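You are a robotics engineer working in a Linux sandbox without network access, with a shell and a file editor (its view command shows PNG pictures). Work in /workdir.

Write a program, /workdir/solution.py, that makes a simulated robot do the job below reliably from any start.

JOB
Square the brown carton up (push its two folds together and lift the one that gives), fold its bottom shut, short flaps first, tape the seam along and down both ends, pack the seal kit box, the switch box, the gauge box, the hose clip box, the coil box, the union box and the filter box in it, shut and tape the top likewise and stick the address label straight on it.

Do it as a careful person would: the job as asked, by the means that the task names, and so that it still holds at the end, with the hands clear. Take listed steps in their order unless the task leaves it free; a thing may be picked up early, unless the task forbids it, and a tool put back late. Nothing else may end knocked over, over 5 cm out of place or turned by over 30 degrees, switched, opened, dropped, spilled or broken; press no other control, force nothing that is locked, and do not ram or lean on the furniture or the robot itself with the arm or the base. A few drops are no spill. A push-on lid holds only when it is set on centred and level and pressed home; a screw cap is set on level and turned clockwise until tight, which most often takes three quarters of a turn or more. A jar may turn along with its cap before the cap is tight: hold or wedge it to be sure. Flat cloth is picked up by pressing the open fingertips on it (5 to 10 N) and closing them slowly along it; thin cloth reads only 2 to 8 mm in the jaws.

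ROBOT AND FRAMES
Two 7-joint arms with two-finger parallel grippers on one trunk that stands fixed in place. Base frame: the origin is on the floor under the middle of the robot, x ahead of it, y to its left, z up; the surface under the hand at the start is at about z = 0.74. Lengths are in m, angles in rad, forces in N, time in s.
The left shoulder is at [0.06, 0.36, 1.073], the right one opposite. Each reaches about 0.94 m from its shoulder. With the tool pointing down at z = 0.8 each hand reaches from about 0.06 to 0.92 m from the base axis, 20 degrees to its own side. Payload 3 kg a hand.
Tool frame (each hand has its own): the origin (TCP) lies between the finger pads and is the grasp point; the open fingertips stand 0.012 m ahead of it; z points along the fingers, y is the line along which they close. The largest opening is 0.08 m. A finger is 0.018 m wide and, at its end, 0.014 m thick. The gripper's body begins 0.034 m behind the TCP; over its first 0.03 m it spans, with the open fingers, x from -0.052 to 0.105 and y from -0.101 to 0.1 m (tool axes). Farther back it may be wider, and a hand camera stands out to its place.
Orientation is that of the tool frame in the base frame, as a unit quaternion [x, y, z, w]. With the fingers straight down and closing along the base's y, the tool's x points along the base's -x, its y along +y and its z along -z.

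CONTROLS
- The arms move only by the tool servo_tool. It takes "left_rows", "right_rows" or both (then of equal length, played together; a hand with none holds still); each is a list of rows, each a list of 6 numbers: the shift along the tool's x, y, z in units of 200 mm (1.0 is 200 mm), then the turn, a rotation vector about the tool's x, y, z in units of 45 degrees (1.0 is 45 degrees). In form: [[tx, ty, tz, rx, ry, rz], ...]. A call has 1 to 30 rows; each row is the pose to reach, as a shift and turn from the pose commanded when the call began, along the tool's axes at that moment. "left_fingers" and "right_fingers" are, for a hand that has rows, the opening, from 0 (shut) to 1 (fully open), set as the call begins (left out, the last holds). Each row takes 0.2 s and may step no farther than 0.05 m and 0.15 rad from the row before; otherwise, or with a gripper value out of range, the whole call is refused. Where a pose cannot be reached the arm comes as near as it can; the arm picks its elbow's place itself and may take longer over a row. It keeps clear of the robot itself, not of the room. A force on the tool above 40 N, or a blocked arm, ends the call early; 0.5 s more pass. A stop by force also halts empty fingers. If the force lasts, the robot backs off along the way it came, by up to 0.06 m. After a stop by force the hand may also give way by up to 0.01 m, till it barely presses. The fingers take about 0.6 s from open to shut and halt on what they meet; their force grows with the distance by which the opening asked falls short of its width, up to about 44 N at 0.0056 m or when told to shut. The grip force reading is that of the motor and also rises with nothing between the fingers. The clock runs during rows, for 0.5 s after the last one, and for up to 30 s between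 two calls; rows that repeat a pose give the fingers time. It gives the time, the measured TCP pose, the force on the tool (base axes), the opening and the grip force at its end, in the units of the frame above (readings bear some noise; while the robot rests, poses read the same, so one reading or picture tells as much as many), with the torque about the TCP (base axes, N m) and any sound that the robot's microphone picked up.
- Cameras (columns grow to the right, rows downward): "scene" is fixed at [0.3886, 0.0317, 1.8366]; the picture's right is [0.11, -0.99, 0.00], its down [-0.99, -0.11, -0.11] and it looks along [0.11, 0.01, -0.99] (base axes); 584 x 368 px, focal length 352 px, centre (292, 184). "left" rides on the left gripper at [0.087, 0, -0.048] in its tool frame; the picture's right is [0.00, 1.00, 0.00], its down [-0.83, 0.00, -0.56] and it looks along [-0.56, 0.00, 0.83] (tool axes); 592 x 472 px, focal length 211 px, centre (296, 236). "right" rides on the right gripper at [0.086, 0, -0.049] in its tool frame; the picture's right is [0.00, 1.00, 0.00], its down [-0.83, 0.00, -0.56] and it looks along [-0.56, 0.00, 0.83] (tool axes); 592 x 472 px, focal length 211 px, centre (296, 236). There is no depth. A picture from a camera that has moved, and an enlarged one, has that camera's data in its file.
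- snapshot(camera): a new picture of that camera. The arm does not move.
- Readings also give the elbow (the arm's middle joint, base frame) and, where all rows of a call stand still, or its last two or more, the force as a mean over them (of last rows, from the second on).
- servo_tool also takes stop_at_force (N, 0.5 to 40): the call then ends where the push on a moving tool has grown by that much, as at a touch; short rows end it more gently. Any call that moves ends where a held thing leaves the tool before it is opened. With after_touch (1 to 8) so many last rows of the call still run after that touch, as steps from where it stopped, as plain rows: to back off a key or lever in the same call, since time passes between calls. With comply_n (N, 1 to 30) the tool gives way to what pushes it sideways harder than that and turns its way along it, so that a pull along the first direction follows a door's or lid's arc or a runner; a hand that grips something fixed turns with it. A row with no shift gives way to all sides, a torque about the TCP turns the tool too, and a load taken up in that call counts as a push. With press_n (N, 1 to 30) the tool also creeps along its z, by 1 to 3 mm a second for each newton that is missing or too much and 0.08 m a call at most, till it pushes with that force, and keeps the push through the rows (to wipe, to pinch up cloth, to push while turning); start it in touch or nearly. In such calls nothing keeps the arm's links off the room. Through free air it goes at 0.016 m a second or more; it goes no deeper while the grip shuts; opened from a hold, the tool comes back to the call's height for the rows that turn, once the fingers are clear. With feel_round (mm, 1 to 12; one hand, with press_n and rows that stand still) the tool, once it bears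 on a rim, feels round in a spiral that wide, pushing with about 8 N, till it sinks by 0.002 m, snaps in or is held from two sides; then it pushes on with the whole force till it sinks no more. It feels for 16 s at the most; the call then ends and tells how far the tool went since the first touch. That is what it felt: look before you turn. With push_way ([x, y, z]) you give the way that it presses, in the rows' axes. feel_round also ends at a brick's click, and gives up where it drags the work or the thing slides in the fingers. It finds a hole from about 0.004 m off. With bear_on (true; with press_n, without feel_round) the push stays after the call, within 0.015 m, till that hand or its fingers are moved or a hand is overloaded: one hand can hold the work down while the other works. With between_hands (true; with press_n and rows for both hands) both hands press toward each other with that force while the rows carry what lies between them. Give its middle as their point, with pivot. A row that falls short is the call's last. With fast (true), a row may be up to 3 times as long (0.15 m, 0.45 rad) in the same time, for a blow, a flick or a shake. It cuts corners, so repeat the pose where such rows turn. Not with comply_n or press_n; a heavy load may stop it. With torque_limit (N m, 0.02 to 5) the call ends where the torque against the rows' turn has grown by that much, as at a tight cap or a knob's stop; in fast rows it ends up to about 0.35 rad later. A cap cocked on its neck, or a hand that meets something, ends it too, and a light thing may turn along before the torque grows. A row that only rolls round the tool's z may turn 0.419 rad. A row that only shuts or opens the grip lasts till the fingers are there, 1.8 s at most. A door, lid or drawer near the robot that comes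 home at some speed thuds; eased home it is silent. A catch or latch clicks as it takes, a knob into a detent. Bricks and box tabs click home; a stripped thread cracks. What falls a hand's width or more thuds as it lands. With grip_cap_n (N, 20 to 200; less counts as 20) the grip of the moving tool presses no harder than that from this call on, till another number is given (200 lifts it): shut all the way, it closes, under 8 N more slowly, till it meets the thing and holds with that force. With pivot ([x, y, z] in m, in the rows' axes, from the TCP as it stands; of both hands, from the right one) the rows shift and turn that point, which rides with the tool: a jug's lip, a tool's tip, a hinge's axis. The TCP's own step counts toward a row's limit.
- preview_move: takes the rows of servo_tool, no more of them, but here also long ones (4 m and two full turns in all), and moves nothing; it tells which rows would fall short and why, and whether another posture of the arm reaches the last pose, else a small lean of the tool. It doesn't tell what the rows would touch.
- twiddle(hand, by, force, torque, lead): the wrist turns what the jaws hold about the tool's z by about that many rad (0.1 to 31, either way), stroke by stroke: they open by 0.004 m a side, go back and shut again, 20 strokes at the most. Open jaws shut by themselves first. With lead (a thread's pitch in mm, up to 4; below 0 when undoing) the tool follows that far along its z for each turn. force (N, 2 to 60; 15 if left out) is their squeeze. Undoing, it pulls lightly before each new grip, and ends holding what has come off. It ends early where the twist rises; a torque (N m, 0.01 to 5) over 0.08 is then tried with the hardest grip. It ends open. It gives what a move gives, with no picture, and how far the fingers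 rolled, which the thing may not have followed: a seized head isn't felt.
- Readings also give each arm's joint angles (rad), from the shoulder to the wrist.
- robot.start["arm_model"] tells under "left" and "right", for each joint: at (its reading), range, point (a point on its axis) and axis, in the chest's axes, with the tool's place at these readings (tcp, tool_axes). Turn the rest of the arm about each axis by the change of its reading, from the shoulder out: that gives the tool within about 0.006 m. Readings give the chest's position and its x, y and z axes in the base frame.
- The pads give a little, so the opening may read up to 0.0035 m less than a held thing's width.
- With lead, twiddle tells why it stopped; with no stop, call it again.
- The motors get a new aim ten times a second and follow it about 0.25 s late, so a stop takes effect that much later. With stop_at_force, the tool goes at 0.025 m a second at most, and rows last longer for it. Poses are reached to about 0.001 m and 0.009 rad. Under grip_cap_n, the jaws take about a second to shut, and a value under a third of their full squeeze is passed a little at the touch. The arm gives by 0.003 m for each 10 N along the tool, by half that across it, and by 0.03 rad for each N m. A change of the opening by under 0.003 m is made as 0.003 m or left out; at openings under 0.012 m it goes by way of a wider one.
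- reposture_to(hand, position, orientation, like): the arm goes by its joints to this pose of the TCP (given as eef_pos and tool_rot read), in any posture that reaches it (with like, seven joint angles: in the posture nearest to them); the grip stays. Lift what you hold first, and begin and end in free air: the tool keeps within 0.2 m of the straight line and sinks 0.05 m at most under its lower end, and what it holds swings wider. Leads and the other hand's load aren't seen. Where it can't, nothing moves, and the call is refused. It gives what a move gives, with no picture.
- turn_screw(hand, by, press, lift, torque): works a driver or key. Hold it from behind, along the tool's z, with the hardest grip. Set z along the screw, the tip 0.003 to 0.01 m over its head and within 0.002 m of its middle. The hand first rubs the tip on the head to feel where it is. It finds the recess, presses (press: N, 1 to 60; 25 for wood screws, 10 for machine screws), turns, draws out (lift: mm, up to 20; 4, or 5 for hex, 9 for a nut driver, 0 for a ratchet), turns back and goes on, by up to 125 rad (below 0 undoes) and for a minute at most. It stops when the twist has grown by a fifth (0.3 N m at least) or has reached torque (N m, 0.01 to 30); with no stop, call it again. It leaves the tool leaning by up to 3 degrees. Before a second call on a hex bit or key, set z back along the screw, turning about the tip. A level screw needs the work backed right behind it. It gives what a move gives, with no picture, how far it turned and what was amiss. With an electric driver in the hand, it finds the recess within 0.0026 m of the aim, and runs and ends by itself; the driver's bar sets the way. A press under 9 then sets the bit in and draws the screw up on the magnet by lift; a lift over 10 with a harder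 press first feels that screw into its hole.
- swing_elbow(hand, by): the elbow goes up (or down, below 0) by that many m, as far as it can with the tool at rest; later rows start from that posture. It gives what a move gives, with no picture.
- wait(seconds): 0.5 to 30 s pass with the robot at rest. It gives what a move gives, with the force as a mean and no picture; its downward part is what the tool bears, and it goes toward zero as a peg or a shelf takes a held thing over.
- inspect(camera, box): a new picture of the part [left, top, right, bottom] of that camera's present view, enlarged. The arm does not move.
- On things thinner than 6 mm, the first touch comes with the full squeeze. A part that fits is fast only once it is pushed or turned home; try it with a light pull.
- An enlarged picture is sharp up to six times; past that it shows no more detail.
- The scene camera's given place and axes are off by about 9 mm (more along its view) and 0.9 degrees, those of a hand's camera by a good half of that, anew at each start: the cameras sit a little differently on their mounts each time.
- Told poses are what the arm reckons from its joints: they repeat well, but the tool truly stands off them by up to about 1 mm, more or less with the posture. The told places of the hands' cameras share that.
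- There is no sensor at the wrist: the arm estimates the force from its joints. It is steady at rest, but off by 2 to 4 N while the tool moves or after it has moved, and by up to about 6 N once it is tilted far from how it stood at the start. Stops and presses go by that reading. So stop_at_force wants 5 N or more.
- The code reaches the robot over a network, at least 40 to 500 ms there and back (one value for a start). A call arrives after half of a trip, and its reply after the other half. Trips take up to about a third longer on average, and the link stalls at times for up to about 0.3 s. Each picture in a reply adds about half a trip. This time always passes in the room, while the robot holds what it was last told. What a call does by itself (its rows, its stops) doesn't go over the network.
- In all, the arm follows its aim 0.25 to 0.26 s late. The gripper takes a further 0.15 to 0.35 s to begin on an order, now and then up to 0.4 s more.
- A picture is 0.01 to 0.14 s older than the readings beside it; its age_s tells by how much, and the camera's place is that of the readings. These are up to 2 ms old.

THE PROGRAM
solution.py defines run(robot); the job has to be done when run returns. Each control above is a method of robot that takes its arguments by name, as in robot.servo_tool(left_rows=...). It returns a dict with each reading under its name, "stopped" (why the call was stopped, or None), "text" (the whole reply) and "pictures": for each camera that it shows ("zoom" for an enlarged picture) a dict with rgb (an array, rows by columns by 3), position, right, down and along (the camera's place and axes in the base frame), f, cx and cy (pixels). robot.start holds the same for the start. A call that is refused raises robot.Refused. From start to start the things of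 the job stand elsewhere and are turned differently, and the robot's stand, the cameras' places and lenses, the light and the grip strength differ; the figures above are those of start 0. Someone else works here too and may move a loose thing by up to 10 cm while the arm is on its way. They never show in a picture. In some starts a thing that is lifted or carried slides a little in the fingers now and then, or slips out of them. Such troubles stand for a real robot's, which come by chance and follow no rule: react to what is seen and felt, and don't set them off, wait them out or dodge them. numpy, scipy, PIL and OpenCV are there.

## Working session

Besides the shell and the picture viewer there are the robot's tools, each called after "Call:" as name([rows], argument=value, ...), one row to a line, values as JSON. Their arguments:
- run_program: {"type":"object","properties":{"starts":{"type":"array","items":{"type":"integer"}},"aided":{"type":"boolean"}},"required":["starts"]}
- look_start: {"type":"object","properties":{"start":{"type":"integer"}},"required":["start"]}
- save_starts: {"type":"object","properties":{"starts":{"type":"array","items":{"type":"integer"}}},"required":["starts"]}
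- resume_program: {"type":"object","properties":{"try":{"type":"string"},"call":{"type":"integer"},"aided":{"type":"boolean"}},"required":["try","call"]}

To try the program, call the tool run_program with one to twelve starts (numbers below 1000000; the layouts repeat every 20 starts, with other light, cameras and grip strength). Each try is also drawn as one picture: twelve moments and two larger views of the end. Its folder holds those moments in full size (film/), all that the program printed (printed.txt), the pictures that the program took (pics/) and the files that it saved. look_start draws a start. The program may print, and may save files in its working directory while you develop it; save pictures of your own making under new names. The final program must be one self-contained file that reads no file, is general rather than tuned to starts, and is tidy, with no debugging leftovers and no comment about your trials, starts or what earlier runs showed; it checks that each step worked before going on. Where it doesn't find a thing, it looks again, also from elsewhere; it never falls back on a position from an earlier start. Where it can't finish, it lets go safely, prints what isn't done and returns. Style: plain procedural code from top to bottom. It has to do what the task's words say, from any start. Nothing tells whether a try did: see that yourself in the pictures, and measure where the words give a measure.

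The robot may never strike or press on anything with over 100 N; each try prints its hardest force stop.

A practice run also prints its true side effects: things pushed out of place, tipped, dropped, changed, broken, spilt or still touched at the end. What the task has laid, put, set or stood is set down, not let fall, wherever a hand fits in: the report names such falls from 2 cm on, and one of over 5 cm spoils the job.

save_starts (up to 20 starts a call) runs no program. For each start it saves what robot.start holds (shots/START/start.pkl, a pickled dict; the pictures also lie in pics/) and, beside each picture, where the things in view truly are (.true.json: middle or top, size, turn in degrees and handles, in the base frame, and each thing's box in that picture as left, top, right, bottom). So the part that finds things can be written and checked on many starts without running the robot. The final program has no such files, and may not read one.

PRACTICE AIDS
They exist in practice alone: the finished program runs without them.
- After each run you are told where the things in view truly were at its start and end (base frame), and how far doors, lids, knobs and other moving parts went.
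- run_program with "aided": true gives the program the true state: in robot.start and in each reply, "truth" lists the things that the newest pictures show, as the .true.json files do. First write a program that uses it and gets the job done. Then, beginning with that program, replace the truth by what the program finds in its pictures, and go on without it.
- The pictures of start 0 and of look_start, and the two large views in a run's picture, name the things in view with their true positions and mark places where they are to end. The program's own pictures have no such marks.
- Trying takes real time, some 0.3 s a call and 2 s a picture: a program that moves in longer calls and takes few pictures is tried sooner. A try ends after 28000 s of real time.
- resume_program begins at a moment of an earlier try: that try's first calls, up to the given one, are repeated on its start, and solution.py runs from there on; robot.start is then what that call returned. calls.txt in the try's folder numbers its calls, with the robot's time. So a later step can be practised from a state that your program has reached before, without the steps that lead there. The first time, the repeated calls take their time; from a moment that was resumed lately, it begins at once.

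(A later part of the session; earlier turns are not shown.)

View /workdir/start0/pics/000_scene.png

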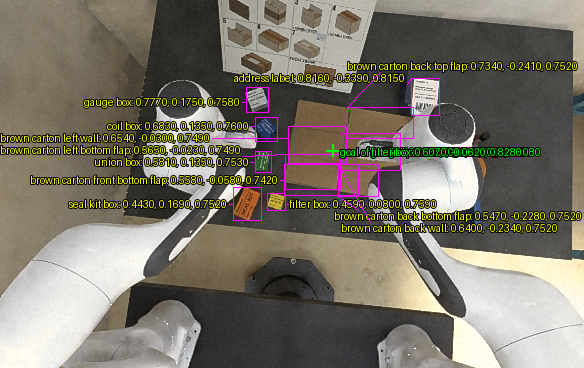

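View /workdir/start0/pics/000_left.png

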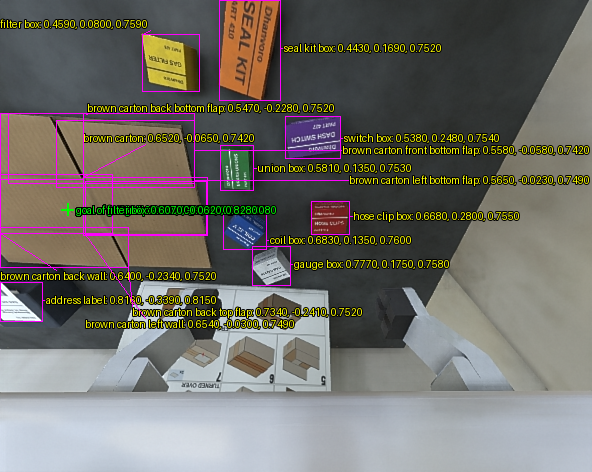

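```bash
cd /workdir; cat dev/layouts.py; cat dev/mk.sh; cat dev/loc.py; cat dev/p16.py; cat dev/p17.py
```

```text
import json,glob,numpy as np,cv2
def things(k):
    T={}
    for f in glob.glob('shots/%d/pics/*.true.json'%k):
        for t in json.load(open(f))['things']: T[t['name']]=t
    return T
if __name__=='__main__':
  tiles=[]
  for k in range(20):
    T=things(k); im=np.full((300,440,3),255,np.uint8)
    P=lambda x,y:(int((0.6-y)*330),int((1.05-x)*330))
    def rect(c,s,yaw,col,fill=False):
        a=np.radians(yaw);u=np.array([np.cos(a),np.sin(a)]);v=np.array([-u[1],u[0]])
        pts=np.array([P(*(np.array(c[:2])+i*u*s[0]/2+j*v*s[1]/2)) for i,j in[(1,1),(1,-1),(-1,-1),(-1,1)]])
        cv2.fillPoly(im,[pts],col) if fill else cv2.polylines(im,[pts],True,col,1)
    for x in np.arange(0.2,1.05,0.1): cv2.line(im,P(x,0.6),P(x,-0.75),(225,225,225) if abs(x-.5)>.01 else (150,150,150))
    for y in np.arange(-0.7,0.61,0.1): cv2.line(im,P(0.1,y),P(1.05,y),(225,225,225) if abs(y)>.01 else (150,150,150))
    c=T.get('brown carton')
    if c:
        a=np.radians(c['yaw']);u=np.array([np.cos(a),np.sin(a)])
        rect(np.array(c['centre'][:2])+0.085*u,[0.41,0.27],c['yaw'],(60,120,180))
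    for n,t in T.items():
        if n.endswith('box'): rect(t['centre'],t['size'],t['yaw'],(0,140,0),True)
        if n in('address label','label feeder'): rect(t['centre'],t['size'],t['yaw'],(0,0,0))
        if 'gun' in n: rect(t['centre'],t['size'],t['yaw'],(200,0,0))
    cv2.putText(im,str(k),(5,20),0,0.7,(0,0,255),2); tiles.append(im)
    print(k,c and (c['centre'][:2],c['yaw']),[(n[:5],T[n]['centre'][:2],T[n]['yaw']) for n in ('address label','blue tape gun') if n in T],sum(n.endswith('box') for n in T),[n for n in T if not n.endswith('box') and 'carton' not in n and n not in('address label','blue tape gun','label feeder')])
  cv2.imwrite('/tmp/m.png',np.vstack([np.hstack(tiles[i:i+4]) for i in range(0,20,4)]))
cd /workdir; cat dev/lib0.py dev/kinlib.py dev/steps.py dev/loc.py dev/$1.py > solution.py
K={}
def setc(C,yaw): K['C']=A([C[0],C[1],0.]); K['yaw']=yaw
def W(p,R):
    Q=rot(Z,K['yaw']); return K['C']+Q@A(p,float),Q@R
def measure():
    snap('scene'); T=truth(); t=T['brown carton inside']
    w={n[13:]:A(v['centre']) for n,v in T.items() if n.endswith('wall')}; w['front wall']=A(T['brown carton']['centre']) if 'brown carton' in T else None
    y=t['yaw']; y=K['yaw']+(y-K['yaw']+90)%180-90
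    rack=[v['now'] for n,v in T.items() if n.endswith('back wall')]+[180-v['now'] for n,v in T.items() if n.endswith('left wall') or n.endswith('right wall')]
    c=A(t['top']); a=t['yaw']
    if rack:
        d=0.0853*sin(rack[0]-90)
        print('   rack',rack[0])
    setc(c,y); print('   carton',K['C'],K['yaw'],t['top'][2],{k:v is not None and np.round(rot(Z,-y)@(v-K['C']),4).tolist() for k,v in w.items()})
def turn_to(h,sg,ztip,D,yaw):
    """pinch the long flap on side sg"""
    R=fx([0,0,-1],[-1,0,0])
    P=lambda dz=0:W([0,sg*0.087,ztip-0.012+dz],R)
    jump(h,*P(0.08)); go(h,w=0.04); go(h,*P(),step=0.02); go(h,w=0); go(h)
    C0,y0=K['C'],K['yaw']; path=[]
    n=int(abs(yaw-y0)/5)+int(np.linalg.norm(A(D)-C0[:2])/0.015)+1
    for k in L(0,1,n):
        setc(C0[:2]*(1-k)+A(D)*k,y0*(1-k)+yaw*k); path.append(P())
    play({h:path}); go(h,w=0.04); go(h,*P(0.08)); cs('turned')
def lflap(zh,sg,b,s,gap=0.0,dz=0.0,tau=45,off=0.0):
    return W(*sidepose([0,0],0.0853,zh+dz,sg,b,s,gap,tau,off))
BOTH=(('left',1),('right',-1))
def fold_longs(zh):
    s=lambda b:np.interp(b,[45,90],[0.062,0.05])
    F=lambda bs,gap=0.0:play({h:[lflap(zh,sg,b,s(b),gap) for b in bs] for h,sg in BOTH})
    move({h:lflap(zh,sg,0,0.062,0.06,0.1) for h,sg in BOTH},{'left':0,'right':0})
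    F([0],0.03); F([0],0.008)
    for a,b in[(-4,20),(20,45),(45,70),(70,92)]:
        r=F(L(a,b,6)); cs(b)
        if r['stopped']: return
    note(S['robot'].wait(seconds=10)); cs('held')
    F(L(92,30,8)); cs('back')
    move({h:lflap(zh,sg,0,0.062,0.06,0.1) for h,sg in BOTH}); cs('free')
def tape(zt,look=False):
    r=0.0115; E=0.1235+r
    G=lambda x,z,th:W(*gunpose([x,0,z],[-1,0,0],th))
    hold=lambda dz:W([-0.07,0,zt+0.012+dz],DOWN)
    jump('left',*hold(0.1)); go('left',w=0.08); go('left',*hold(0.04)); go('left',*hold(-0.008),step=0.005); gs('hold')
    go('right',*G(E+0.03,zt+0.05,100)); go('right',*G(E+0.015,zt-0.055,105),step=0.02); gs('pre')
    go('right',*G(E-0.008,zt-0.055,105),step=0.004); gs('press')
    go('right',*G(E-0.008,zt-0.008,105),step=0.006); gs('up')
    go('right',*G(E-0.004,zt+r+0.006,100),step=0.004); gs('up3')
    go('right',*G(0.114,zt+r+0.004,90),step=0.004); gs('over')
    go('right',*G(0.114,zt+r,85),step=0.002); gs('down')
    go('right',*G(0.03,zt+r,80),step=0.008); gs('top')
    go('left',*hold(0.04),step=0.01)
    sh=lambda dz:W(*sidehold([0,0],zt,0.02,dz))
    go('left',*W([-0.07,0.13,zt+0.08],DOWN)); jump('left',*W(*sidehold([0,0.06],zt,0.02,0.06))); go('left',*sh(0.02),w=0.06); go('left',*sh(-0.009),step=0.003); gs('side')
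    go('right',*G(-0.04,zt+r,70),step=0.008); gs('top3')
    go('right',*G(-0.116,zt+r-0.001,45),step=0.008,turn=0.05); gs('top4')
    go('right',*G(-E-0.014,zt+r+0.002,30),step=0.005); gs('beyond')
    go('right',*G(-E-0.014,zt-0.014,12),step=0.005); gs('below')
    x=-E+0.001
    go('right',*G(x,zt-0.014,12),step=0.003); gs('in')
    go('right',*G(x,zt-0.04,12),step=0.005); gs('dn1')
    go('right',*G(x,zt-0.075,12),step=0.005); gs('dn2')
    for th in (24,36,44,52):
        go('right',*G(x-0.003*(th-12)/40,zt-0.075,th),turn=0.05); gs(th)
    go('right',*G(-E-0.03,zt-0.075,50),step=0.005); gs('off')
    go('right',*G(-E-0.04,zt+0.05,70),step=0.02); gs('off')
    go('left',*sh(0.06),step=0.01); gs('free')
def measure():
    T={}
    for cam in ('scene','left','right'):
        snap(cam); T.update(truth())
        w={n[13:]:A(v['centre']) for n,v in T.items() if n.endswith('wall')}
        if 'brown carton' in T: w['front wall']=A(T['brown carton']['centre'])
        pairs=[(w[a]+w[b])/2 for a,b in(('front wall','back wall'),('left wall','right wall')) if a in w and b in w]
        if pairs and ('brown carton' in T or 'brown carton inside' in T): break
    y=(T.get('brown carton inside') or T['brown carton'])['yaw']; y=K['yaw']+(y-K['yaw']+90)%180-90
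    c=np.mean(pairs,0); setc(c,y); print('   carton',np.round(c,4),y,{k:np.round(rot(Z,-y)@(v-K['C']),4).tolist() for k,v in w.items()})
def clampw(P,yaw,a,half,beta=10):
    Q=rot(Z,yaw)@rot([0,1,0],a); out={}
    for h,sg in BOTH:
        R0=fx([0,-sg*cos(beta),-sin(beta)],[0,0,1])
        out[h]=(A(P)+Q@(A([0,sg*half,0])-R0@A([0.006,0,0.012])),Q@R0)
    return out
def both(ps): return play({h:[p[h] for p in ps] for h in('left','right')})
def flip(G):
    tight=0.0888-0.005
    P=W([0.03,0,0.876],DOWN)[0]; y=K['yaw']
    for h,Q in clampw(P+[0,0,0.17],y,45,0.16).items(): jump(h,*Q)
    move(clampw(P,y,45,0.12),{'left':0.07,'right':0.07}); cs('pre')
    move(clampw(P,y,45,0.096),step=0.01); move(clampw(P,y,45,tight),step=0.002); cs('squeeze')
    move(clampw(P+[0,0,0.03],y,45,tight),step=0.01); cs('lift')
    P1=A([G[0]-0.04,G[1],0.8935]); P0=P+[0,0,0.03]
    both([clampw(P0+(P1+[0,0,0.075]-P0)*k,y*(1-k),45,tight) for k in L(0,1,8)])
    both([clampw(P1+[0,0,0.075],0,a,tight) for a in L(45,-45,15)]); cs('turned')
    move(clampw(P1+[0,0,0.012],0,-45,tight),step=0.02); move(clampw(P1,0,-45,tight),step=0.002); cs('down')
    move(clampw(P1,0,-45,0.12),step=0.005); cs('free'); snap('scene'); tprint('wall')
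    P2=P1+[0.037,0,0.015]
    both([clampw(P2+[0,0,0.02],0,a,0.12) for a in L(-45,85,16)]); move(clampw(P2,0,85,0.12))
    move(clampw(P2,0,85,0.096),step=0.01); move(clampw(P2,0,85,tight),step=0.002); cs('squeeze')
    move(clampw(P2+[0,0,0.045],0,85,tight),step=0.01); cs('lift')
    P3=A([G[0]-0.045,G[1],0.831]); P0=P2+[0,0,0.045]
    both([clampw(P0+(P3+[0,0,0.125]-P0)*k,0,85-90*k,tight) for k in L(0,1,15)]); cs('turned')
    move(clampw(P3+[0,0,0.012],0,-5,tight),step=0.02); move(clampw(P3,0,-5,tight),step=0.002); cs('down')
    move(clampw(P3,0,-5,0.12),step=0.005); cs('free')
    move(clampw(P3+[0,0,0.2],0,-5,0.17)); setc(G,0)

def qnow(h): return A(S['r'][h+'_joint angles'],float)
def best(h,p,R):
    out=[]
    for q0 in (qnow(h),[0.3,0.3,0,2,0,1.2,-2.5],[0.3,0.3,0,2,0,1.2,-0.8],[0.3,0.3,0,2,0,1.2,1.0]):
        q,e=ik(h,A(p),R,q0,it=40)
        if e<0.002: out.append(q)
    if not out: return None
    return max(out,key=lambda q:min(margin(h,q),0.3)-0.02*np.abs(q-qnow(h)).sum())
def travel(h,p,R,w=None):
    p0,R0=S['cmd'][h]; q0=qnow(h); q1=best(h,p,R); p=A(p,float)
    if q1 is None: print('NO IK',h,p); return go(h,p,R,w)
    n=int(max(np.linalg.norm(p-p0)/0.04,np.abs(q1-q0).max()/0.13))+1
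    e0=Rot.from_matrix(fk(h,q0)[1].T@R0).as_rotvec(); e1=Rot.from_matrix(fk(h,q1)[1].T@R).as_rotvec()
    return play({h:[(p0+(p-p0)*k,fk(h,q0+(q1-q0)*k)[1]@Rot.from_rotvec(e0*(1-k)+e1*k).as_matrix()) for k in L(0,1,n)]},None if w is None else {h:w})
BOXES=[('seal kit box',.090,.052,.024,1,1,.035,.0665),('switch box',.072,.042,.028,1,-1,.035,.0665),('gauge box',.055,.055,.036,-1,1,.042,.063),
 ('hose clip box',.060,.048,.030,-1,-1,.035,.0665),('coil box',.052,.046,.040,1,-1,.033,.031),('union box',.058,.040,.026,-1,0,.036,0),('filter box',.042,.042,.038,1,0,.034,0)]
def bs(tag,name):
    r=S['r']; T=truth(); t=T.get(name); c=T.get('brown carton') 
    print(tag,'t=%.0f'%r['t'],(r['stopped'] or '')[:70],r['left_ft_force'],'w',r['left_gripper_width'],t and (np.round(rot(Z,-K['yaw'])@(A(t['centre'])-K['C']),3).tolist(),t['yaw'],t['tilt']),c and (c['centre'],c['yaw']))
def pack(box,pos,yaw):
    name,l,w,ht,lane,end,c,far=box; h='left'
    pos=A([pos[0],pos[1],0.74+ht-0.002])
    cands=[]
    for a in (yaw,yaw+180):
        R=fx([0,0,-1],[cos(a),sin(a),0]); p=pos+R[:,0]*(c-0.0265); q=best(h,p,R)
        if q is not None: cands.append((R[0,0]-min(margin(h,q),0.3)*5,p,R))
    _,p,R=min(cands,key=lambda x:x[0])
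    travel(h,[p[0],p[1],1.02],R,w+0.016); go(h,p+[0,0,0.03]); go(h,p,step=0.008); f0=S['r']['left_ft_force']
    go(h,w=0); go(h); bs('shut',name)
    go(h,p+[0,0,0.03],step=0.015); bs('lift',name); go(h,[p[0],p[1],1.0])
    def H(x,z,tilt): return W([x,lane*0.0265,z],rot([0,1,0],-tilt)@fx([0,0,-1],[0,-lane,0]))
    e=end or 1
    x0=0.013 if (not end and lane==1) else 0
    travel(h,*H(x0,1.0,0)); bs('over',name)
    zf=0.7435+ht-0.002
    go(h,*H(x0,0.95,0)); go(h,*H(x0,0.83,0),step=0.02); bs('in',name)
    if end:
        go(h,*H(e*0.012,0.82,e*10),step=0.01);  go(h,*H(e*0.023,zf+0.015,e*10),step=0.01); go(h,*H(e*0.023,zf+0.005,e*10),step=0.003); bs('low',name)
        go(h,w=w+0.012); go(h); bs('open',name)
        go(h,*H(e*0.016,zf+0.03,e*10),step=0.01); go(h,*H(0,zf+0.032,0),w=0); go(h)
        go(h,*H(-e*0.022,zf+0.03,-e*10),step=0.01); go(h,*H(-e*0.022,zf+0.004,-e*10),step=0.006); bs('behind',name)
        xe=min(0.014,far-0.0125)
        go(h,*H(0,zf+0.002,0),step=0.005); go(h,*H(e*xe,min(zf,0.768),0),step=0.005); bs('push1',name)
        for ww in L(0,2*(far-xe-0.0125),4): go(h,w=ww)
        bs('push2',name)
        go(h,*H(0,0.83,0),step=0.02)
    else:
        go(h,*H(x0,zf+0.012,0),step=0.015); go(h,*H(x0,zf+0.001,0),step=0.003); bs('low',name)
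        go(h,w=w+0.012); go(h); bs('open',name); go(h,*H(x0,0.83,0),step=0.02)
    go(h,*H(0,1.0,0)); bs('out',name)
BOXES=[('seal kit box',.090,.052,.024,1,1,.033,.062),('switch box',.042,.072,.028,1,-1,.030,.044),('gauge box',.055,.055,.036,-1,1,.040,.06),
 ('hose clip box',.048,.060,.030,-1,-1,.032,.055),('coil box',.052,.046,.040,1,0,.036,0),('union box',.058,.040,.026,-1,0,.036,0),('filter box',.042,.042,.038,1,0,.034,0)]
def pack(box,pos,yaw):
    name,l,w,ht,lane,end,c,far=box; h='left'
    if l<w: yaw+=90
    pos=A([pos[0],pos[1],0.74+ht])
    cands=[]
    for a in (yaw,yaw+180):
        R=fx([0,0,-1],[cos(a),sin(a),0]); p=pos+R[:,0]*(c-0.0265); q=best(h,p,R)
        if q is not None: cands.append((R[0,0]-min(margin(h,q),0.3)*5,p,R))
    _,p,R=min(cands,key=lambda x:x[0])
    travel(h,[p[0],p[1],1.02],R,min(0.08,w+0.016)); go(h,p+[0,0,0.03]); go(h,p,step=0.008)
    go(h,w=0); bs('shut',name)
    go(h,p+[0,0,0.03],step=0.015); bs('lift',name); go(h,[p[0],p[1],1.0])
    def H(x,z): return W([x,lane*0.0265,z],fx([0,0,-1],[0,-lane,0]))
    travel(h,*H(0,1.0)); bs('over',name)
    zf=max(0.773,0.747+ht+0.001)
    go(h,*H(0,0.95)); go(h,*H(0,0.83),step=0.02); bs('in',name)
    x=end*0.013
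    go(h,*H(x,zf+0.012),step=0.015); go(h,*H(x,zf),step=0.004); bs('low',name)
    go(h,w=min(0.08,w+0.01)); bs('open',name)
    if end:
        rear=0.013-w/2
        go(h,*H(x,zf+0.022),step=0.015); go(h,*H(-x,zf+0.022),w=0.012); go(h)
        top=0.7435+ht+0.012
        go(h,*H(-x,top+0.004),step=0.006);  go(h,*H(-x,top-0.001),step=0.002); bs('press',name)
        go(h,*H(x,top+0.001),step=0.004); bs('drag1',name)
        need=far-rear-0.026
        for k in L(0,1,3): go(h,*H(x,top+0.001+0.001*k),w=min(0.08,0.012+2*need*k)); bs('drag2',name)
    go(h,*H(x,0.81),step=0.02); go(h,*H(0,0.83)); go(h,*H(0,1.0)); bs('out',name)

# name, l, w, h, lane, centre y, lean, support z, push
BOXES=[('seal kit box',.090,.052,.024,1,.032,25,.7435,0),('switch box',.072,.042,.028,1,.036,25,.771,1),('gauge box',.055,.055,.036,-1,.047,25,.7435,1),
 ('hose clip box',.060,.048,.030,-1,.037,0,.7435,0),('coil box',.052,.046,.040,1,.034,0,.7435,0),('union box',.058,.040,.026,1,.034,0,.7835,0),('filter box',.042,.042,.038,-1,.034,0,.7735,0)]
def where(name):
    for cam in ('left','scene'):
        snap(cam); t=truth().get(name)
        if t: return t
def pack(box,pos,yaw):
    name,l,w,ht,lane,c,lean,zs,push=box; h='left'
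    pos=A([pos[0],pos[1],0.74+ht])
    cands=[]
    for a in (yaw,yaw+180):
        R=fx([0,0,-1],[cos(a),sin(a),0]); p=pos+R[:,0]*(c-0.0265); q=best(h,p,R)
        if q is not None: cands.append((R[0,0]-min(margin(h,q),0.3)*5,p,R))
    _,p,R=min(cands,key=lambda x:x[0])
    travel(h,[p[0],p[1],1.02],R,min(0.08,w+0.016)); go(h,p+[0,0,0.03]); go(h,p,step=0.008)
    go(h,w=0); bs('shut',name)
    r=go(h,p+[0,0,0.03],step=0.015); bs('lift',name)
    if r['stopped']: return False
    r=go(h,[p[0],p[1],1.0])
    if r['stopped']: return False
    def H(x,z,a=0): return W([x,lane*0.0265,z],rot([0,1,0],a)@fx([0,0,-1],[0,-lane,0]))
    x=-0.031 if lean else 0
    r=travel(h,*H(x,1.0,lean)); bs('over',name)
    if r['stopped']: return False
    zf=max(0.773,zs+ht*cos(lean)+w/2*sin(lean)+0.002)
    go(h,*H(x,0.93,lean)); bs('in0',name); go(h,*H(x,zf+0.015,lean),step=0.02); bs('in',name)
    go(h,*H(x,zf,lean),step=0.004); bs('low',name)
    go(h,w=min(0.08,w+0.012)); bs('open',name)
    go(h,*H(x+0.02*sin(lean),zf+0.025,lean),step=0.01); bs('off',name)
    if push:
        z=zs+ht+0.025
        go(h,*H(0.003,z,0),w=0); go(h); go(h,*H(0.003,0.774),step=0.01); bs('behind',name)
        go(h,*H(-0.008,0.774),step=0.004); bs('push1',name)
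        for ww in L(0,0.08,4): go(h,w=ww)
        bs('push2',name)
        go(h,*H(0,0.80),step=0.01); x=0; lean=0
    go(h,*H(x,1.0,lean)); bs('out',name)
    return True
def turn_to(h,sg,ztip,D,yaw):
    C0,y0=K['C'],K['yaw']; cands=[]
    for xs in (-1,1):
        R=fx([0,0,-1],[xs,0,0]); P=lambda dz=0:W([0,sg*0.087,ztip-0.012+dz],R)
        setc(C0,y0); q=best(h,*P())
        if q is None: continue
        setc(D,yaw); out=follow(h,q,[P()],20)[0]
        cands.append((min(out[2],margin(h,q))-100*out[1],xs))
    xs=max(cands)[1]; print(cands); setc(C0,y0)
    R=fx([0,0,-1],[xs,0,0]); P=lambda dz=0:W([0,sg*0.087,ztip-0.012+dz],R)
    travel(h,*P(0.08),0.04); go(h,*P(),step=0.02); go(h,w=0); go(h)
    path=[]
    n=int(abs(yaw-y0)/5)+int(np.linalg.norm(A(D)-C0[:2])/0.015)+1
    for k in L(0,1,n):
        setc(C0[:2]*(1-k)+A(D)*k,y0*(1-k)+yaw*k); path.append(P())
    play({h:path}); go(h,w=0.04); go(h,*P(0.08)); cs('turned')
def shorts(zh,top,hold):
    s=lambda b:np.interp(b,[45,90,135],[0.06,0.05,0.04])
    def P(sg,b,gap=0,dz=0):
        p,R=shortpose([0,0],zh+dz,sg,b,s(b),gap); Q=rot(Z,-90); return W(Q@p,Q@R)
    F=lambda bs,gap=0,dz=0:play({h:[P(sg,b,gap,dz) for b in bs] for h,sg in BOTH})
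    for h,sg in BOTH: travel(h,*P(sg,0,0.08,0.12),0)
    F([0],0.03); F([0],0.008)
    for a,b in[(-4,20),(20,45),(45,70),(70,92),(92,top)]:
        F(L(a,b,6)); cs(b)
    note(S['robot'].wait(seconds=hold)); cs('held')
    F(L(top,45,10)); cs('back'); F([45],0.03,0.1); F([0],0.08,0.14); cs('free')

def park(h):
    sg=1 if h=='left' else -1
    p=A([0.45,sg*0.42,1.12]); q,e=ik(h,p,DOWN,[0.3,0,0,2,0,1.2,0.3]); repost(h,p,DOWN,q)
def run(robot):
    begin(robot); load_arms(robot.start)
    setc((0.531,-0.16),0); measure()
    travel('right',[0.45,-0.45,1.1],DOWN)
    at=[(0.443,0.269,-68),(0.666,0.285,-169),(0.53,0.206,104),(0.724,0.108,-52),(0.743,0.205,144),(0.534,0.112,-128),(0.737,0.017,18)]
    for k,(b,a) in enumerate(list(zip(BOXES,at))[:4]):
        pack(b,a[:2],a[2]); snap('left','k%d'%k); measure()
    tprint('box')
# name, l, w, h, lane, centre y, lean, support z, push
BOXES=[('seal kit box',.090,.052,.024,1,.032,25,.7435,0),('switch box',.072,.042,.028,1,.036,25,.771,1),('gauge box',.055,.055,.036,-1,.047,25,.7435,1),
 ('hose clip box',.060,.048,.030,-1,.037,0,.7435,0),('coil box',.052,.046,.040,1,.034,0,.7435,0),('union box',.058,.040,.026,1,.034,0,.7835,0),('filter box',.042,.042,.038,-1,.034,0,.7735,0)]
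def where(name):
    for cam in ('left','scene'):
        snap(cam); t=truth().get(name)
        if t: return t
def pack(box,pos,yaw):
    name,l,w,ht,lane,c,lean,zs,push=box; h='left'
    pos=A([pos[0],pos[1],0.74+ht])
    cands=[]
    for a in (yaw,yaw+180):
        R=fx([0,0,-1],[cos(a),sin(a),0]); p=pos+R[:,0]*(c-0.0265); q=best(h,p,R)
        if q is not None: cands.append((R[0,0]-min(margin(h,q),0.3)*5,p,R))
    _,p,R=min(cands,key=lambda x:x[0])
    travel(h,[p[0],p[1],1.02],R,min(0.08,w+0.016)); go(h,p+[0,0,0.03]); go(h,p,step=0.008)
    go(h,w=0); bs('shut',name)
    r=go(h,p+[0,0,0.03],step=0.015); bs('lift',name)
    if r['stopped']: return False
    r=go(h,[p[0],p[1],1.0])
    if r['stopped']: return False
    def H(x,z,a=0): return W([x,lane*0.0265,z],rot([0,1,0],a)@fx([0,0,-1],[0,-lane,0]))
    x=-0.031 if lean else 0
    r=travel(h,*H(x,1.0,lean)); bs('over',name)
    if r['stopped']: return False
    zf=max(0.773,zs+ht*cos(lean)+w/2*sin(lean)+0.002)
    go(h,*H(x,0.93,lean)); bs('in0',name); go(h,*H(x,zf+0.015,lean),step=0.02); bs('in',name)
    go(h,*H(x,zf,lean),step=0.004); bs('low',name)
    go(h,w=min(0.08,w+0.012)); bs('open',name)
    go(h,*H(x+0.02*sin(lean),zf+0.025,lean),step=0.01); bs('off',name)
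    if push:
        z=zs+ht+0.025
        go(h,*H(0.003,z,0),w=0); go(h); go(h,*H(0.003,0.774),step=0.01); bs('behind',name)
        go(h,*H(-0.008,0.774),step=0.004); bs('push1',name)
        for ww in L(0,0.08,4): go(h,w=ww)
        bs('push2',name)
        go(h,*H(0,0.80),step=0.01); x=0; lean=0
    go(h,*H(x,1.0,lean)); bs('out',name)
    return True
def run(robot):
    begin(robot); load_arms(robot.start)
    setc((0.531,-0.16),0); measure()
    travel('right',[0.45,-0.45,1.1],DOWN)
    at=[(0.443,0.269,-68),(0.666,0.285,-169),(0.53,0.206,104),(0.724,0.108,-52),(0.743,0.205,144),(0.534,0.112,-128),(0.737,0.017,18)]
    for k,(b,a) in enumerate(zip(BOXES,at)):
        while not pack(b,a[:2],a[2]):
            travel('left',[a[0]-0.05,a[1],1.02],DOWN,0.08); t=where(b[0]); print('again',t); a=(*t['centre'][:2],t['yaw'])
        go('left',*W([0.05,0,1.05],DOWN)) if 0 else 0
        snap('left','k%d'%k); measure()
    tprint('box')
```

```bash
cd /workdir; cat dev/steps.py; ls runs/050_start15 runs/053_start15; cat runs/050_start15/printed.txt | tail -50
```

```text
Z=A([0,0,1.])
def square(c,yaw,goal):
    """c front wall centre, goal = (x,y) of the squared sleeve's front wall centre"""
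    RX = frame([0,0,-1],[1,0,0])
    def place(a,P):
        k=np.clip((a-15)/55,0,1)
        Q=rot(Z,(yaw+90)*(1-k)); o=A([c[0],c[1],0])*(1-k)+A([goal[0],goal[1],0])*k
        return o+Q@P[0],Q@P[1]
    # local: origin front wall centre; left fold y=+0.12; right fold y=-0.12-0.17cos(a)
    def right(a, pre, tilt=0):
        R = rot([1,0,0],-tilt)@DOWN
        q = A([0, -0.12-0.17*cos(a)+pre*0.00043-0.0035*sin(a), 0.7495+0.17*(sin(a)-sin(2))])
        return place(a,(q-R@A([0,0.0125,0.0055]), R))
    def left(a, pre):
        p = A([0,0.129-pre*0.00043,0.7526+0.001*min(1,max(0,(a-10)/10))])
        if a>48:
            s=0.066
            q=lambda a:A([0,-s*cos(a)+0.0035*sin(a),s*sin(a)+0.0035*cos(a)])
            p=p+q(a)-q(48)
        return place(a,(p,RX))
    up=lambda P,h:(P[0]+[0,0,h],P[1])
    move({'left':up(left(2,-8),0.07),'right':up(right(2,-8),0.07)},{'left':0,'right':0})
    move({'left':up(left(2,-8),0.008),'right':up(right(2,-8),0.008)},step=0.02)
    move({'left':left(2,-8),'right':right(2,-8)},step=0.002)
    move({'left':left(2,25),'right':right(2,25)},step=0.003); cs('sq')
    pre=lambda a:np.interp(a,[2,10,20,40],[25,25,8,3])
    for a0,a1 in [(2,10),(10,20),(20,45),(45,65),(65,86)]:
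        aa=np.linspace(a0,a1,7)[1:]
        play({'left':[left(a,pre(a)) for a in aa],'right':[right(a,pre(a)) for a in aa]}); cs(a1)
    move({'right':right(86,3,20)},turn=0.08)
    def body(a,tilt,down):
        R=rot([1,0,0],-tilt)@DOWN
        return place(a,(A([0, -0.12-0.17*cos(86)+0.0895+0.17*(cos(86)-cos(a)), 0.747+0.17*sin(a)-down])-R@A([0,0.095,-0.034]),R))
    move({'right':body(86,28,0.013)},step=0.003,turn=0.04); cs('press')
    go('left', S['cmd']['left'][0]+[0,0.04,0.06]);go('left', S['cmd']['left'][0]+[0,0.17,0.2]); cs('left away')
    tl=lambda a:np.interp(a,[100,125],[28,35]); dn=lambda a:np.interp(a,[100,140],[0.013,0.005])
    for a0,a1 in [(86,115),(115,133)]:
        play({'right':[body(a,tl(a),dn(a)) for a in np.linspace(a0,a1,9)[1:]]}); cs(a1)
    note(S['robot'].wait(seconds=20))
    play({'right':[body(a,35,0.003) for a in np.linspace(133,88.5,25)[1:]]}); cs('back')
    go('right', S['cmd']['right'][0]+[0,0,0.02],step=0.005)
    go('right', S['cmd']['right'][0]+[0,-0.08,0.1]); cs('free')
def clamp(C,a,half):
    Q=rot([0,1,0],a)
    return {'left':(C+[0,half+0.012,0],Q@fx([0,-1,0],[0,0,1])),'right':(C-[0,half+0.012,0],Q@fx([0,1,0],[0,0,1]))}
def stand(c,goal):
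    C=A([c[0],c[1]-0.003,0.873])
    for h,P in clamp(C+[0,0,0.15],-20,0.2).items(): jump(h,*P)
    move(clamp(C,-20,0.15),{'left':0.05,'right':0.05}); cs('pre')
    move(clamp(C,-20,0.130),step=0.01)
    move(clamp(C,-20,0.1205),step=0.002); cs('squeeze')
    G=A([goal[0]+0.045,goal[1],0])
    move(clamp(C+[0,0,0.04],-20,0.1205),step=0.01); cs('lift')
    move(clamp(G+Z*0.98,-20,0.1205),step=0.02)
    move(clamp(G+Z*0.96,70,0.1205),turn=0.1); cs('turned')
    move(clamp(G+Z*0.888,70,0.1205),step=0.02); cs('low')
    move(clamp(G+Z*0.875,70,0.1205),step=0.002); cs('down')
    move(clamp(G+Z*0.875,70,0.15),step=0.005); cs('free')
    move(clamp(G+Z*1.05,70,0.2))
def shortpose(C,zh,sg,b,s,gap=0.0,tau=45,off=0.028):
    d=A([0,-sg*sin(b),cos(b)]); n=A([0,sg*cos(b),sin(b)])
    R=fx([0,-sg*sin(tau),-cos(tau)],[-1,0,0])
    h=0.012*abs(n@R[:,2])+0.0115*abs(n@R[:,1])
    return A([C[0]+off,C[1]+sg*0.12,zh])+s*d+(0.0035+h+gap)*n,R
def shorts(C,zh,bs,gap=0.0):
    s=lambda b:np.interp(b,[45,90,135],[0.06,0.05,0.04])
    return play({h:[shortpose(C,zh,sg,b,s(b),gap) for b in bs] for h,sg in(('left',1),('right',-1))})
def longpose(C,zh,sg,b,s,gap=0.0,off=0.0):
    d=A([-sg*sin(b),0,cos(b)]); n=A([sg*cos(b),0,sin(b)])
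    tau=45 if sg>0 else 25
    R=frame([-sg*sin(tau),0,-cos(tau)],[0,1,0])
    h=0.011*abs(n@R[:,2])+0.008*abs(n@R[:,0])
    return A([C[0]+sg*0.0853,C[1]+off,zh])+s*d+(0.0035+h+gap)*n,R
def longs(C,zh,bs,gap=0.0):
    s=lambda b:np.interp(b,[45,90],[0.068,0.05])
    return play({h:[longpose(C,zh,sg,b,s(b),gap,0.02*sg) for b in bs] for h,sg in(('left',1),('right',-1))})
def spin(C,ztip):
    def P(a,dz=0):
        Q=rot(Z,a); return A([C[0],C[1],ztip-0.012+dz])+Q@A([-0.087,0,0]),Q@frame([0,0,-1],[1,0,0])
    go('right',*P(0,0.06),w=0.04); go('right',*P(0),step=0.02); go('right',w=0); go('right')
    cs('pinched')
    play({'right':[P(a) for a in np.linspace(0,90,19)[1:]]}); cs('spun')
    go('right',w=0.04); go('right',*P(90,0.06)); cs('free')
def sidepose(C,half,zh,sg,b,s,gap=0.0,tau=45,off=0.0):
    d=A([0,-sg*sin(b),cos(b)]); n=A([0,sg*cos(b),sin(b)])
    R=fx([0,-sg*sin(tau),-cos(tau)],[-1,0,0])
    h=0.012*abs(n@R[:,2])+0.0115*abs(n@R[:,1])
    return A([C[0]+off,C[1]+sg*half,zh])+s*d+(0.0035+h+gap)*n,R
def longs(C,zh,bs,gap=0.0):
    s=lambda b:np.interp(b,[45,90],[0.062,0.05])
    return play({h:[sidepose(C,0.0853,zh,sg,b,s(b),gap) for b in bs] for h,sg in(('left',1),('right',-1))})
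L=lambda a,b,n:np.linspace(a,b,n+1)[1:]
def cpose():
    T=truth()
    for a,b in (('front wall','back wall'),('left wall','right wall'),('front bottom flap','back bottom flap')):
        if 'brown carton '+a in T and 'brown carton '+b in T: return (A(T['brown carton '+a]['centre'])+A(T['brown carton '+b]['centre']))/2
    return A(T['brown carton inside']['top'])
def holdpose(C,zh,dz,e=0.0,tau=35):
    return A([C[0],C[1]+e,zh+0.0136+dz]),fx([0,-sin(tau),-cos(tau)],[0,-1,0])
def close_long(C,zh):
    p,R=holdpose(C,zh,0.13,-0.02); jump('left',p,R); go('left',w=0.08)
    go('left',*holdpose(C,zh,0.045,-0.015),step=0.015); cs('A mid')
    go('left',*holdpose(C,zh,-0.004,0),step=0.005); cs('A down'); snap('left','f0')
    off=0.07
    s=lambda b:np.interp(b,[45,90],[0.062,0.05])
    B=lambda b,gap=0,dz=0:sidepose(C,0.0853,zh+dz,-1,b,s(b),gap,off=off)
    go('right',*B(0,0.05,0.06),w=0); go('right',*B(0,0.03)); go('right',*B(0,0.008))
    for a,b in[(-4,20),(20,45),(45,70),(70,91)]:
        r=play({'right':[B(x) for x in L(a,b,6)]}); cs(b)
        if r['stopped']: return
    snap('left','f1'); snap('scene','f2')
def drag(C,D,ztip,h='left'):
    P=lambda c,dz=0:(A([c[0],c[1]+0.087,ztip-0.012+dz]),DOWN)
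    jump(h,*P(C,0.08)); go(h,w=0.04); go(h,*P(C),step=0.02); go(h,w=0); go(h)
    go(h,*P(D),step=0.01); go(h,w=0.04); go(h,*P(D,0.08)); cs('dragged')
def fold_longs(C,zh):
    move({h:sidepose(C,0.0853,zh+0.1,sg,0,0.062,0.06) for h,sg in(('left',1),('right',-1))},{'left':0,'right':0})
    longs(C,zh,[0],0.03); longs(C,zh,[0],0.008)
    for a,b in[(-4,20),(20,45),(45,70),(70,92)]:
        r=longs(C,zh,L(a,b,6)); cs(b)
        if r['stopped']: return
    note(S['robot'].wait(seconds=15)); cs('held')
    longs(C,zh,L(92,30,12)); cs('back')
    move({h:sidepose(C,0.0853,zh+0.1,sg,0,0.062,0.06) for h,sg in(('left',1),('right',-1))}); cs('free')
def pick_gun(H,yaw):
    u=A([cos(yaw),sin(yaw),0]); R=rot(Z,yaw)@DOWN
    G=A(H)+0.055*u+[0,0,-0.002]
    go('right',G+[0,0,0.3],R,0.045); go('right',G+[0,0,0.02]); go('right',G,step=0.004)
    go('right',G,w=0); go('right',G); hb('right','shut')
    go('right',G+[0,0,0.05],step=0.01); go('right',G+[0,0,0.36]); hb('right','up')
def gs(tag):
    r=S['r']; T=truth(); c=T.get('brown carton inside')
    s=' '.join(''.join(w[0] for w in n.split()[2:]) + '=%.0f' % t['now'] for n, t in sorted(T.items()) if 'now' in t and 'bottom' in n or 'back wall' in n)
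    print(tag,'t=%.0f'%r['t'],'STOP' if r['stopped'] else '','L',r['left_ft_force'],'R',r['right_ft_force'],r['right_wrist_torque'],c and (c['top'],c['yaw']),s,[v for k, v in r.items() if 'sound' in k] or '',[n for n in T if 'tape' in n and 'gun' not in n] or '')
def sidehold(C,zt,dx,dz,tau=22):
    return A([C[0]+dx,C[1]+0.074,zt+0.0135+dz]),fx([0,-sin(tau),-cos(tau)],[0,1,0])
def tour(C,z,tag,views=((1,0.6),(-1,0.6))):
    for k,(sg,w) in enumerate(views):
        P=A([C[0]+sg*0.12,C[1],z])
        p,R=look_pose(P,[-sg*w,-0.6,-0.6],0.22,[1,0,0]); 
        go('left',[S['cmd']['left'][0][0],C[1]+0.15,1.1]); jump('left',p,R)
        pic=snap('left'); zoom_at('left',pic,P,110,'%s%d'%(tag,k))
def tour(C,z,tag):
    h='left'
    go(h,[0.55,C[1]+0.2,1.12])
    P=A([C[0]+0.12,C[1],z]); jump(h,A([C[0]+0.13,C[1],z+0.09]),rot(Z,170)@DOWN if 0 else rot(Z,-170)@DOWN)
    pic=snap(h); zoom_at(h,pic,P,110,tag+'0')
    go(h,[0.55,C[1]+0.1,1.15])
    P=A([C[0]-0.12,C[1],z]); jump(h,A([C[0]-0.17,C[1],z+0.09]),DOWN)
    pic=snap(h); zoom_at(h,pic,P,110,tag+'1')
    go(h,[C[0],C[1],z+0.2]); pic=snap(h,tag+'2')
def peek(h,cam,P,name,half=110):
    best=None; al=unit(A(P)-cam); d=np.linalg.norm(A(P)-cam); q0=S['r'][h+'_joint angles']
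    y0=unit(np.cross(al,Z+[0.01,0,0]))
    for roll in range(0,360,30):
        p,R=look_pose(P,al,d,rot(al,roll)@y0)
        if p[2]<cam[2]-0.07: continue
        for qq in (q0,[0.3,0.3,0,2,0,1.2,-0.8]):
            q,e=ik(h,p,R,qq,it=40)
            sc=min(margin(h,q),0.4)-R[2,2]*0.3
            if e<0.002 and (best is None or sc>best[0]): best=(sc,p,R,q)
    if best is None: print('no peek',cam); return
    try: repost(h,*best[1:])
    except Exception as e: print('refused',cam); return
    pic=snap(h); zoom_at(h,pic,P,half,name)
def tour(C,z,tag):
    h='left'; C=A([C[0],C[1],z])
    go(h,[0.55,C[1]+0.2,1.12]); peek(h,C+[0.2,0.14,0.12],C+[0.12,0,0],tag+'0',80)
    go(h,[0.55,C[1]+0.2,1.15]); peek(h,C+[-0.26,0.05,0.12],C+[-0.12,0,0],tag+'1')
    go(h,[0.5,C[1]+0.1,1.15]); peek(h,C+[-0.05,0.05,0.25],C,tag+'2',140)
def put_gun(H,yaw):
    u=A([cos(yaw),sin(yaw),0]); R=rot(Z,yaw)@DOWN
    G=A(H)+0.055*u+[0,0,-0.002]
    go('right',G+[0,0,0.36],R); go('right',G+[0,0,0.04]); hb('right','low')
    go('right',G-[0,0,0.003],step=0.004,stop_at_force=8); hb('right','down')
    go('right',w=0.045); go('right',G+[0,0,0.3]); tprint('gun')
runs/050_start15:
calls.txt
film
film.png
pics
printed.txt
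solution.py

runs/053_start15:
calls.txt
film
film.png
k0.pkl
k0.png
k1.pkl
k1.png
k2.pkl
k2.png
k3.pkl
k3.png
k4.pkl
k4.png
k5.pkl
k5.png
k6.pkl
k6.png
pics
printed.txt
solution.py
   carton [ 0.5355 -0.1445  0.876 ] 31.0 {'right wall': [0.1218, -0.0002, 0.876], 'left wall': [-0.1218, 0.0002, 0.876], 'front wall': [-0.003, -0.0875, 0.876]}
  jump left [0.47  0.018 1.043] [[0.61, -0.13, -0.06, 2.6, 2.35, 0.92, 1.25]]
  jump right [ 0.648 -0.279  1.043] [[-0.07, 0.84, -0.16, 1.2, 1.07, 2.27, 1.61]]
pre t=408  L [-0.1, 2.9, -1.6] R [-0.2, -0.8, -1.5] ([0.578, -0.221, 0.876], 31.0, 90) bbf=90 btf=1 bw=92 fbf=90 ftf=1 rbf=90 
squeeze t=411  L [-5.0, 11.5, 0.5] R [6.1, -10.8, -2.9] ([0.578, -0.222, 0.877], 31.0, 90) bbf=90 btf=0 bw=92 fbf=90 ftf=1 rbf=90 
lift t=412  L [-4.9, 11.3, -3.1] R [5.8, -10.3, -2.4] ([0.578, -0.222, 0.906], 31.0, 90) bbf=90 btf=0 bw=92 fbf=90 ftf=1 rbf=90 rw=88 
turned t=418  L [0.1, 11.2, -1.9] R [-1.5, -10.3, -2.7] ([0.49, -0.247, 0.935], 86.0, 90) bbf=90 btf=0 bw=92 fbf=90 ftf=1 rbf=90 
down t=421  L [1.0, 14.1, 1.5] R [-2.4, -8.7, 4.6] ([0.49, -0.246, 0.864], 93.0, 91) bbf=90 btf=0 bw=92 fbf=90 ftf=1 rbf=90 rw=88 
free t=424  L [0.3, 1.6, -0.9] R [-1.7, 1.5, 0.0] ([0.489, -0.248, 0.864], 90.0, 92) bbf=90 btf=0 bw=92 fbf=90 ftf=1 rbf=90 rw=88 
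    {'name': 'brown carton back wall', 'centre': [0.489, -0.075, 0.863], 'moves': 'turns', 'axis': [-1.0, 0.0, 0.0], 'pivot': [0.489, -0.072, 0.983], 'now': 92.2, 'shut_open': [90.0, 0.0]}
    {'name': 'brown carton right wall', 'centre': [0.489, -0.157, 0.985], 'moves': 'turns', 'axis': [-1.0, 0.0, 0.0], 'pivot': [0.489, -0.242, 0.984], 'now': 87.8, 'shut_open': [90.0, 0.0]}
squeeze t=432  L [1.5, 10.9, 0.4] R [-2.1, -13.4, 1.3] ([0.49, -0.249, 0.864], 78.0, 92) bbf=90 btf=0 bw=92 fbf=90 ftf=1 rbf=90 rw=88 
lift t=433  L [2.1, 12.0, 0.7] R [-0.5, -9.9, -7.6] ([0.489, -0.248, 0.906], 72.0, 91) bbf=90 btf=0 bw=92 fbf=90 ftf=1 rw=88 
turned t=437  L [-0.9, 12.8, -1.3] R [3.4, -12.4, -1.2] ([0.533, -0.248, 0.917], 179.0, 91) bbf=90 btf=0 bw=92 fbf=90 ftf=1 rbf=90 rw=88 
down t=440  L [-1.6, 13.5, -1.7] R [0.1, -11.7, -0.3] ([0.534, -0.248, 0.793], 179.0, 90) bbf=90 btf=0 bw=92 fbf=90 ftf=1 rbf=90 rw=88 
free t=443  L [-0.1, 1.6, -3.7] R [-1.6, 0.6, -0.5] ([0.533, -0.247, 0.792], 179.0, 90) bbf=90 btf=0 bw=92 fbf=90 ftf=1 rbf=90 rw=88 
Traceback (most recent call last):
  File "solution.py", line 465, in run
    flip((0.53,-0.16)); measure()
                        ~~~~~~~^^
  File "solution.py", line 432, in measure
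    y=T['brown carton inside']['yaw']; y=K['yaw']+(y-K['yaw']+90)%180-90
      ~^^^^^^^^^^^^^^^^^^^^^^^
KeyError: 'brown carton inside'
```

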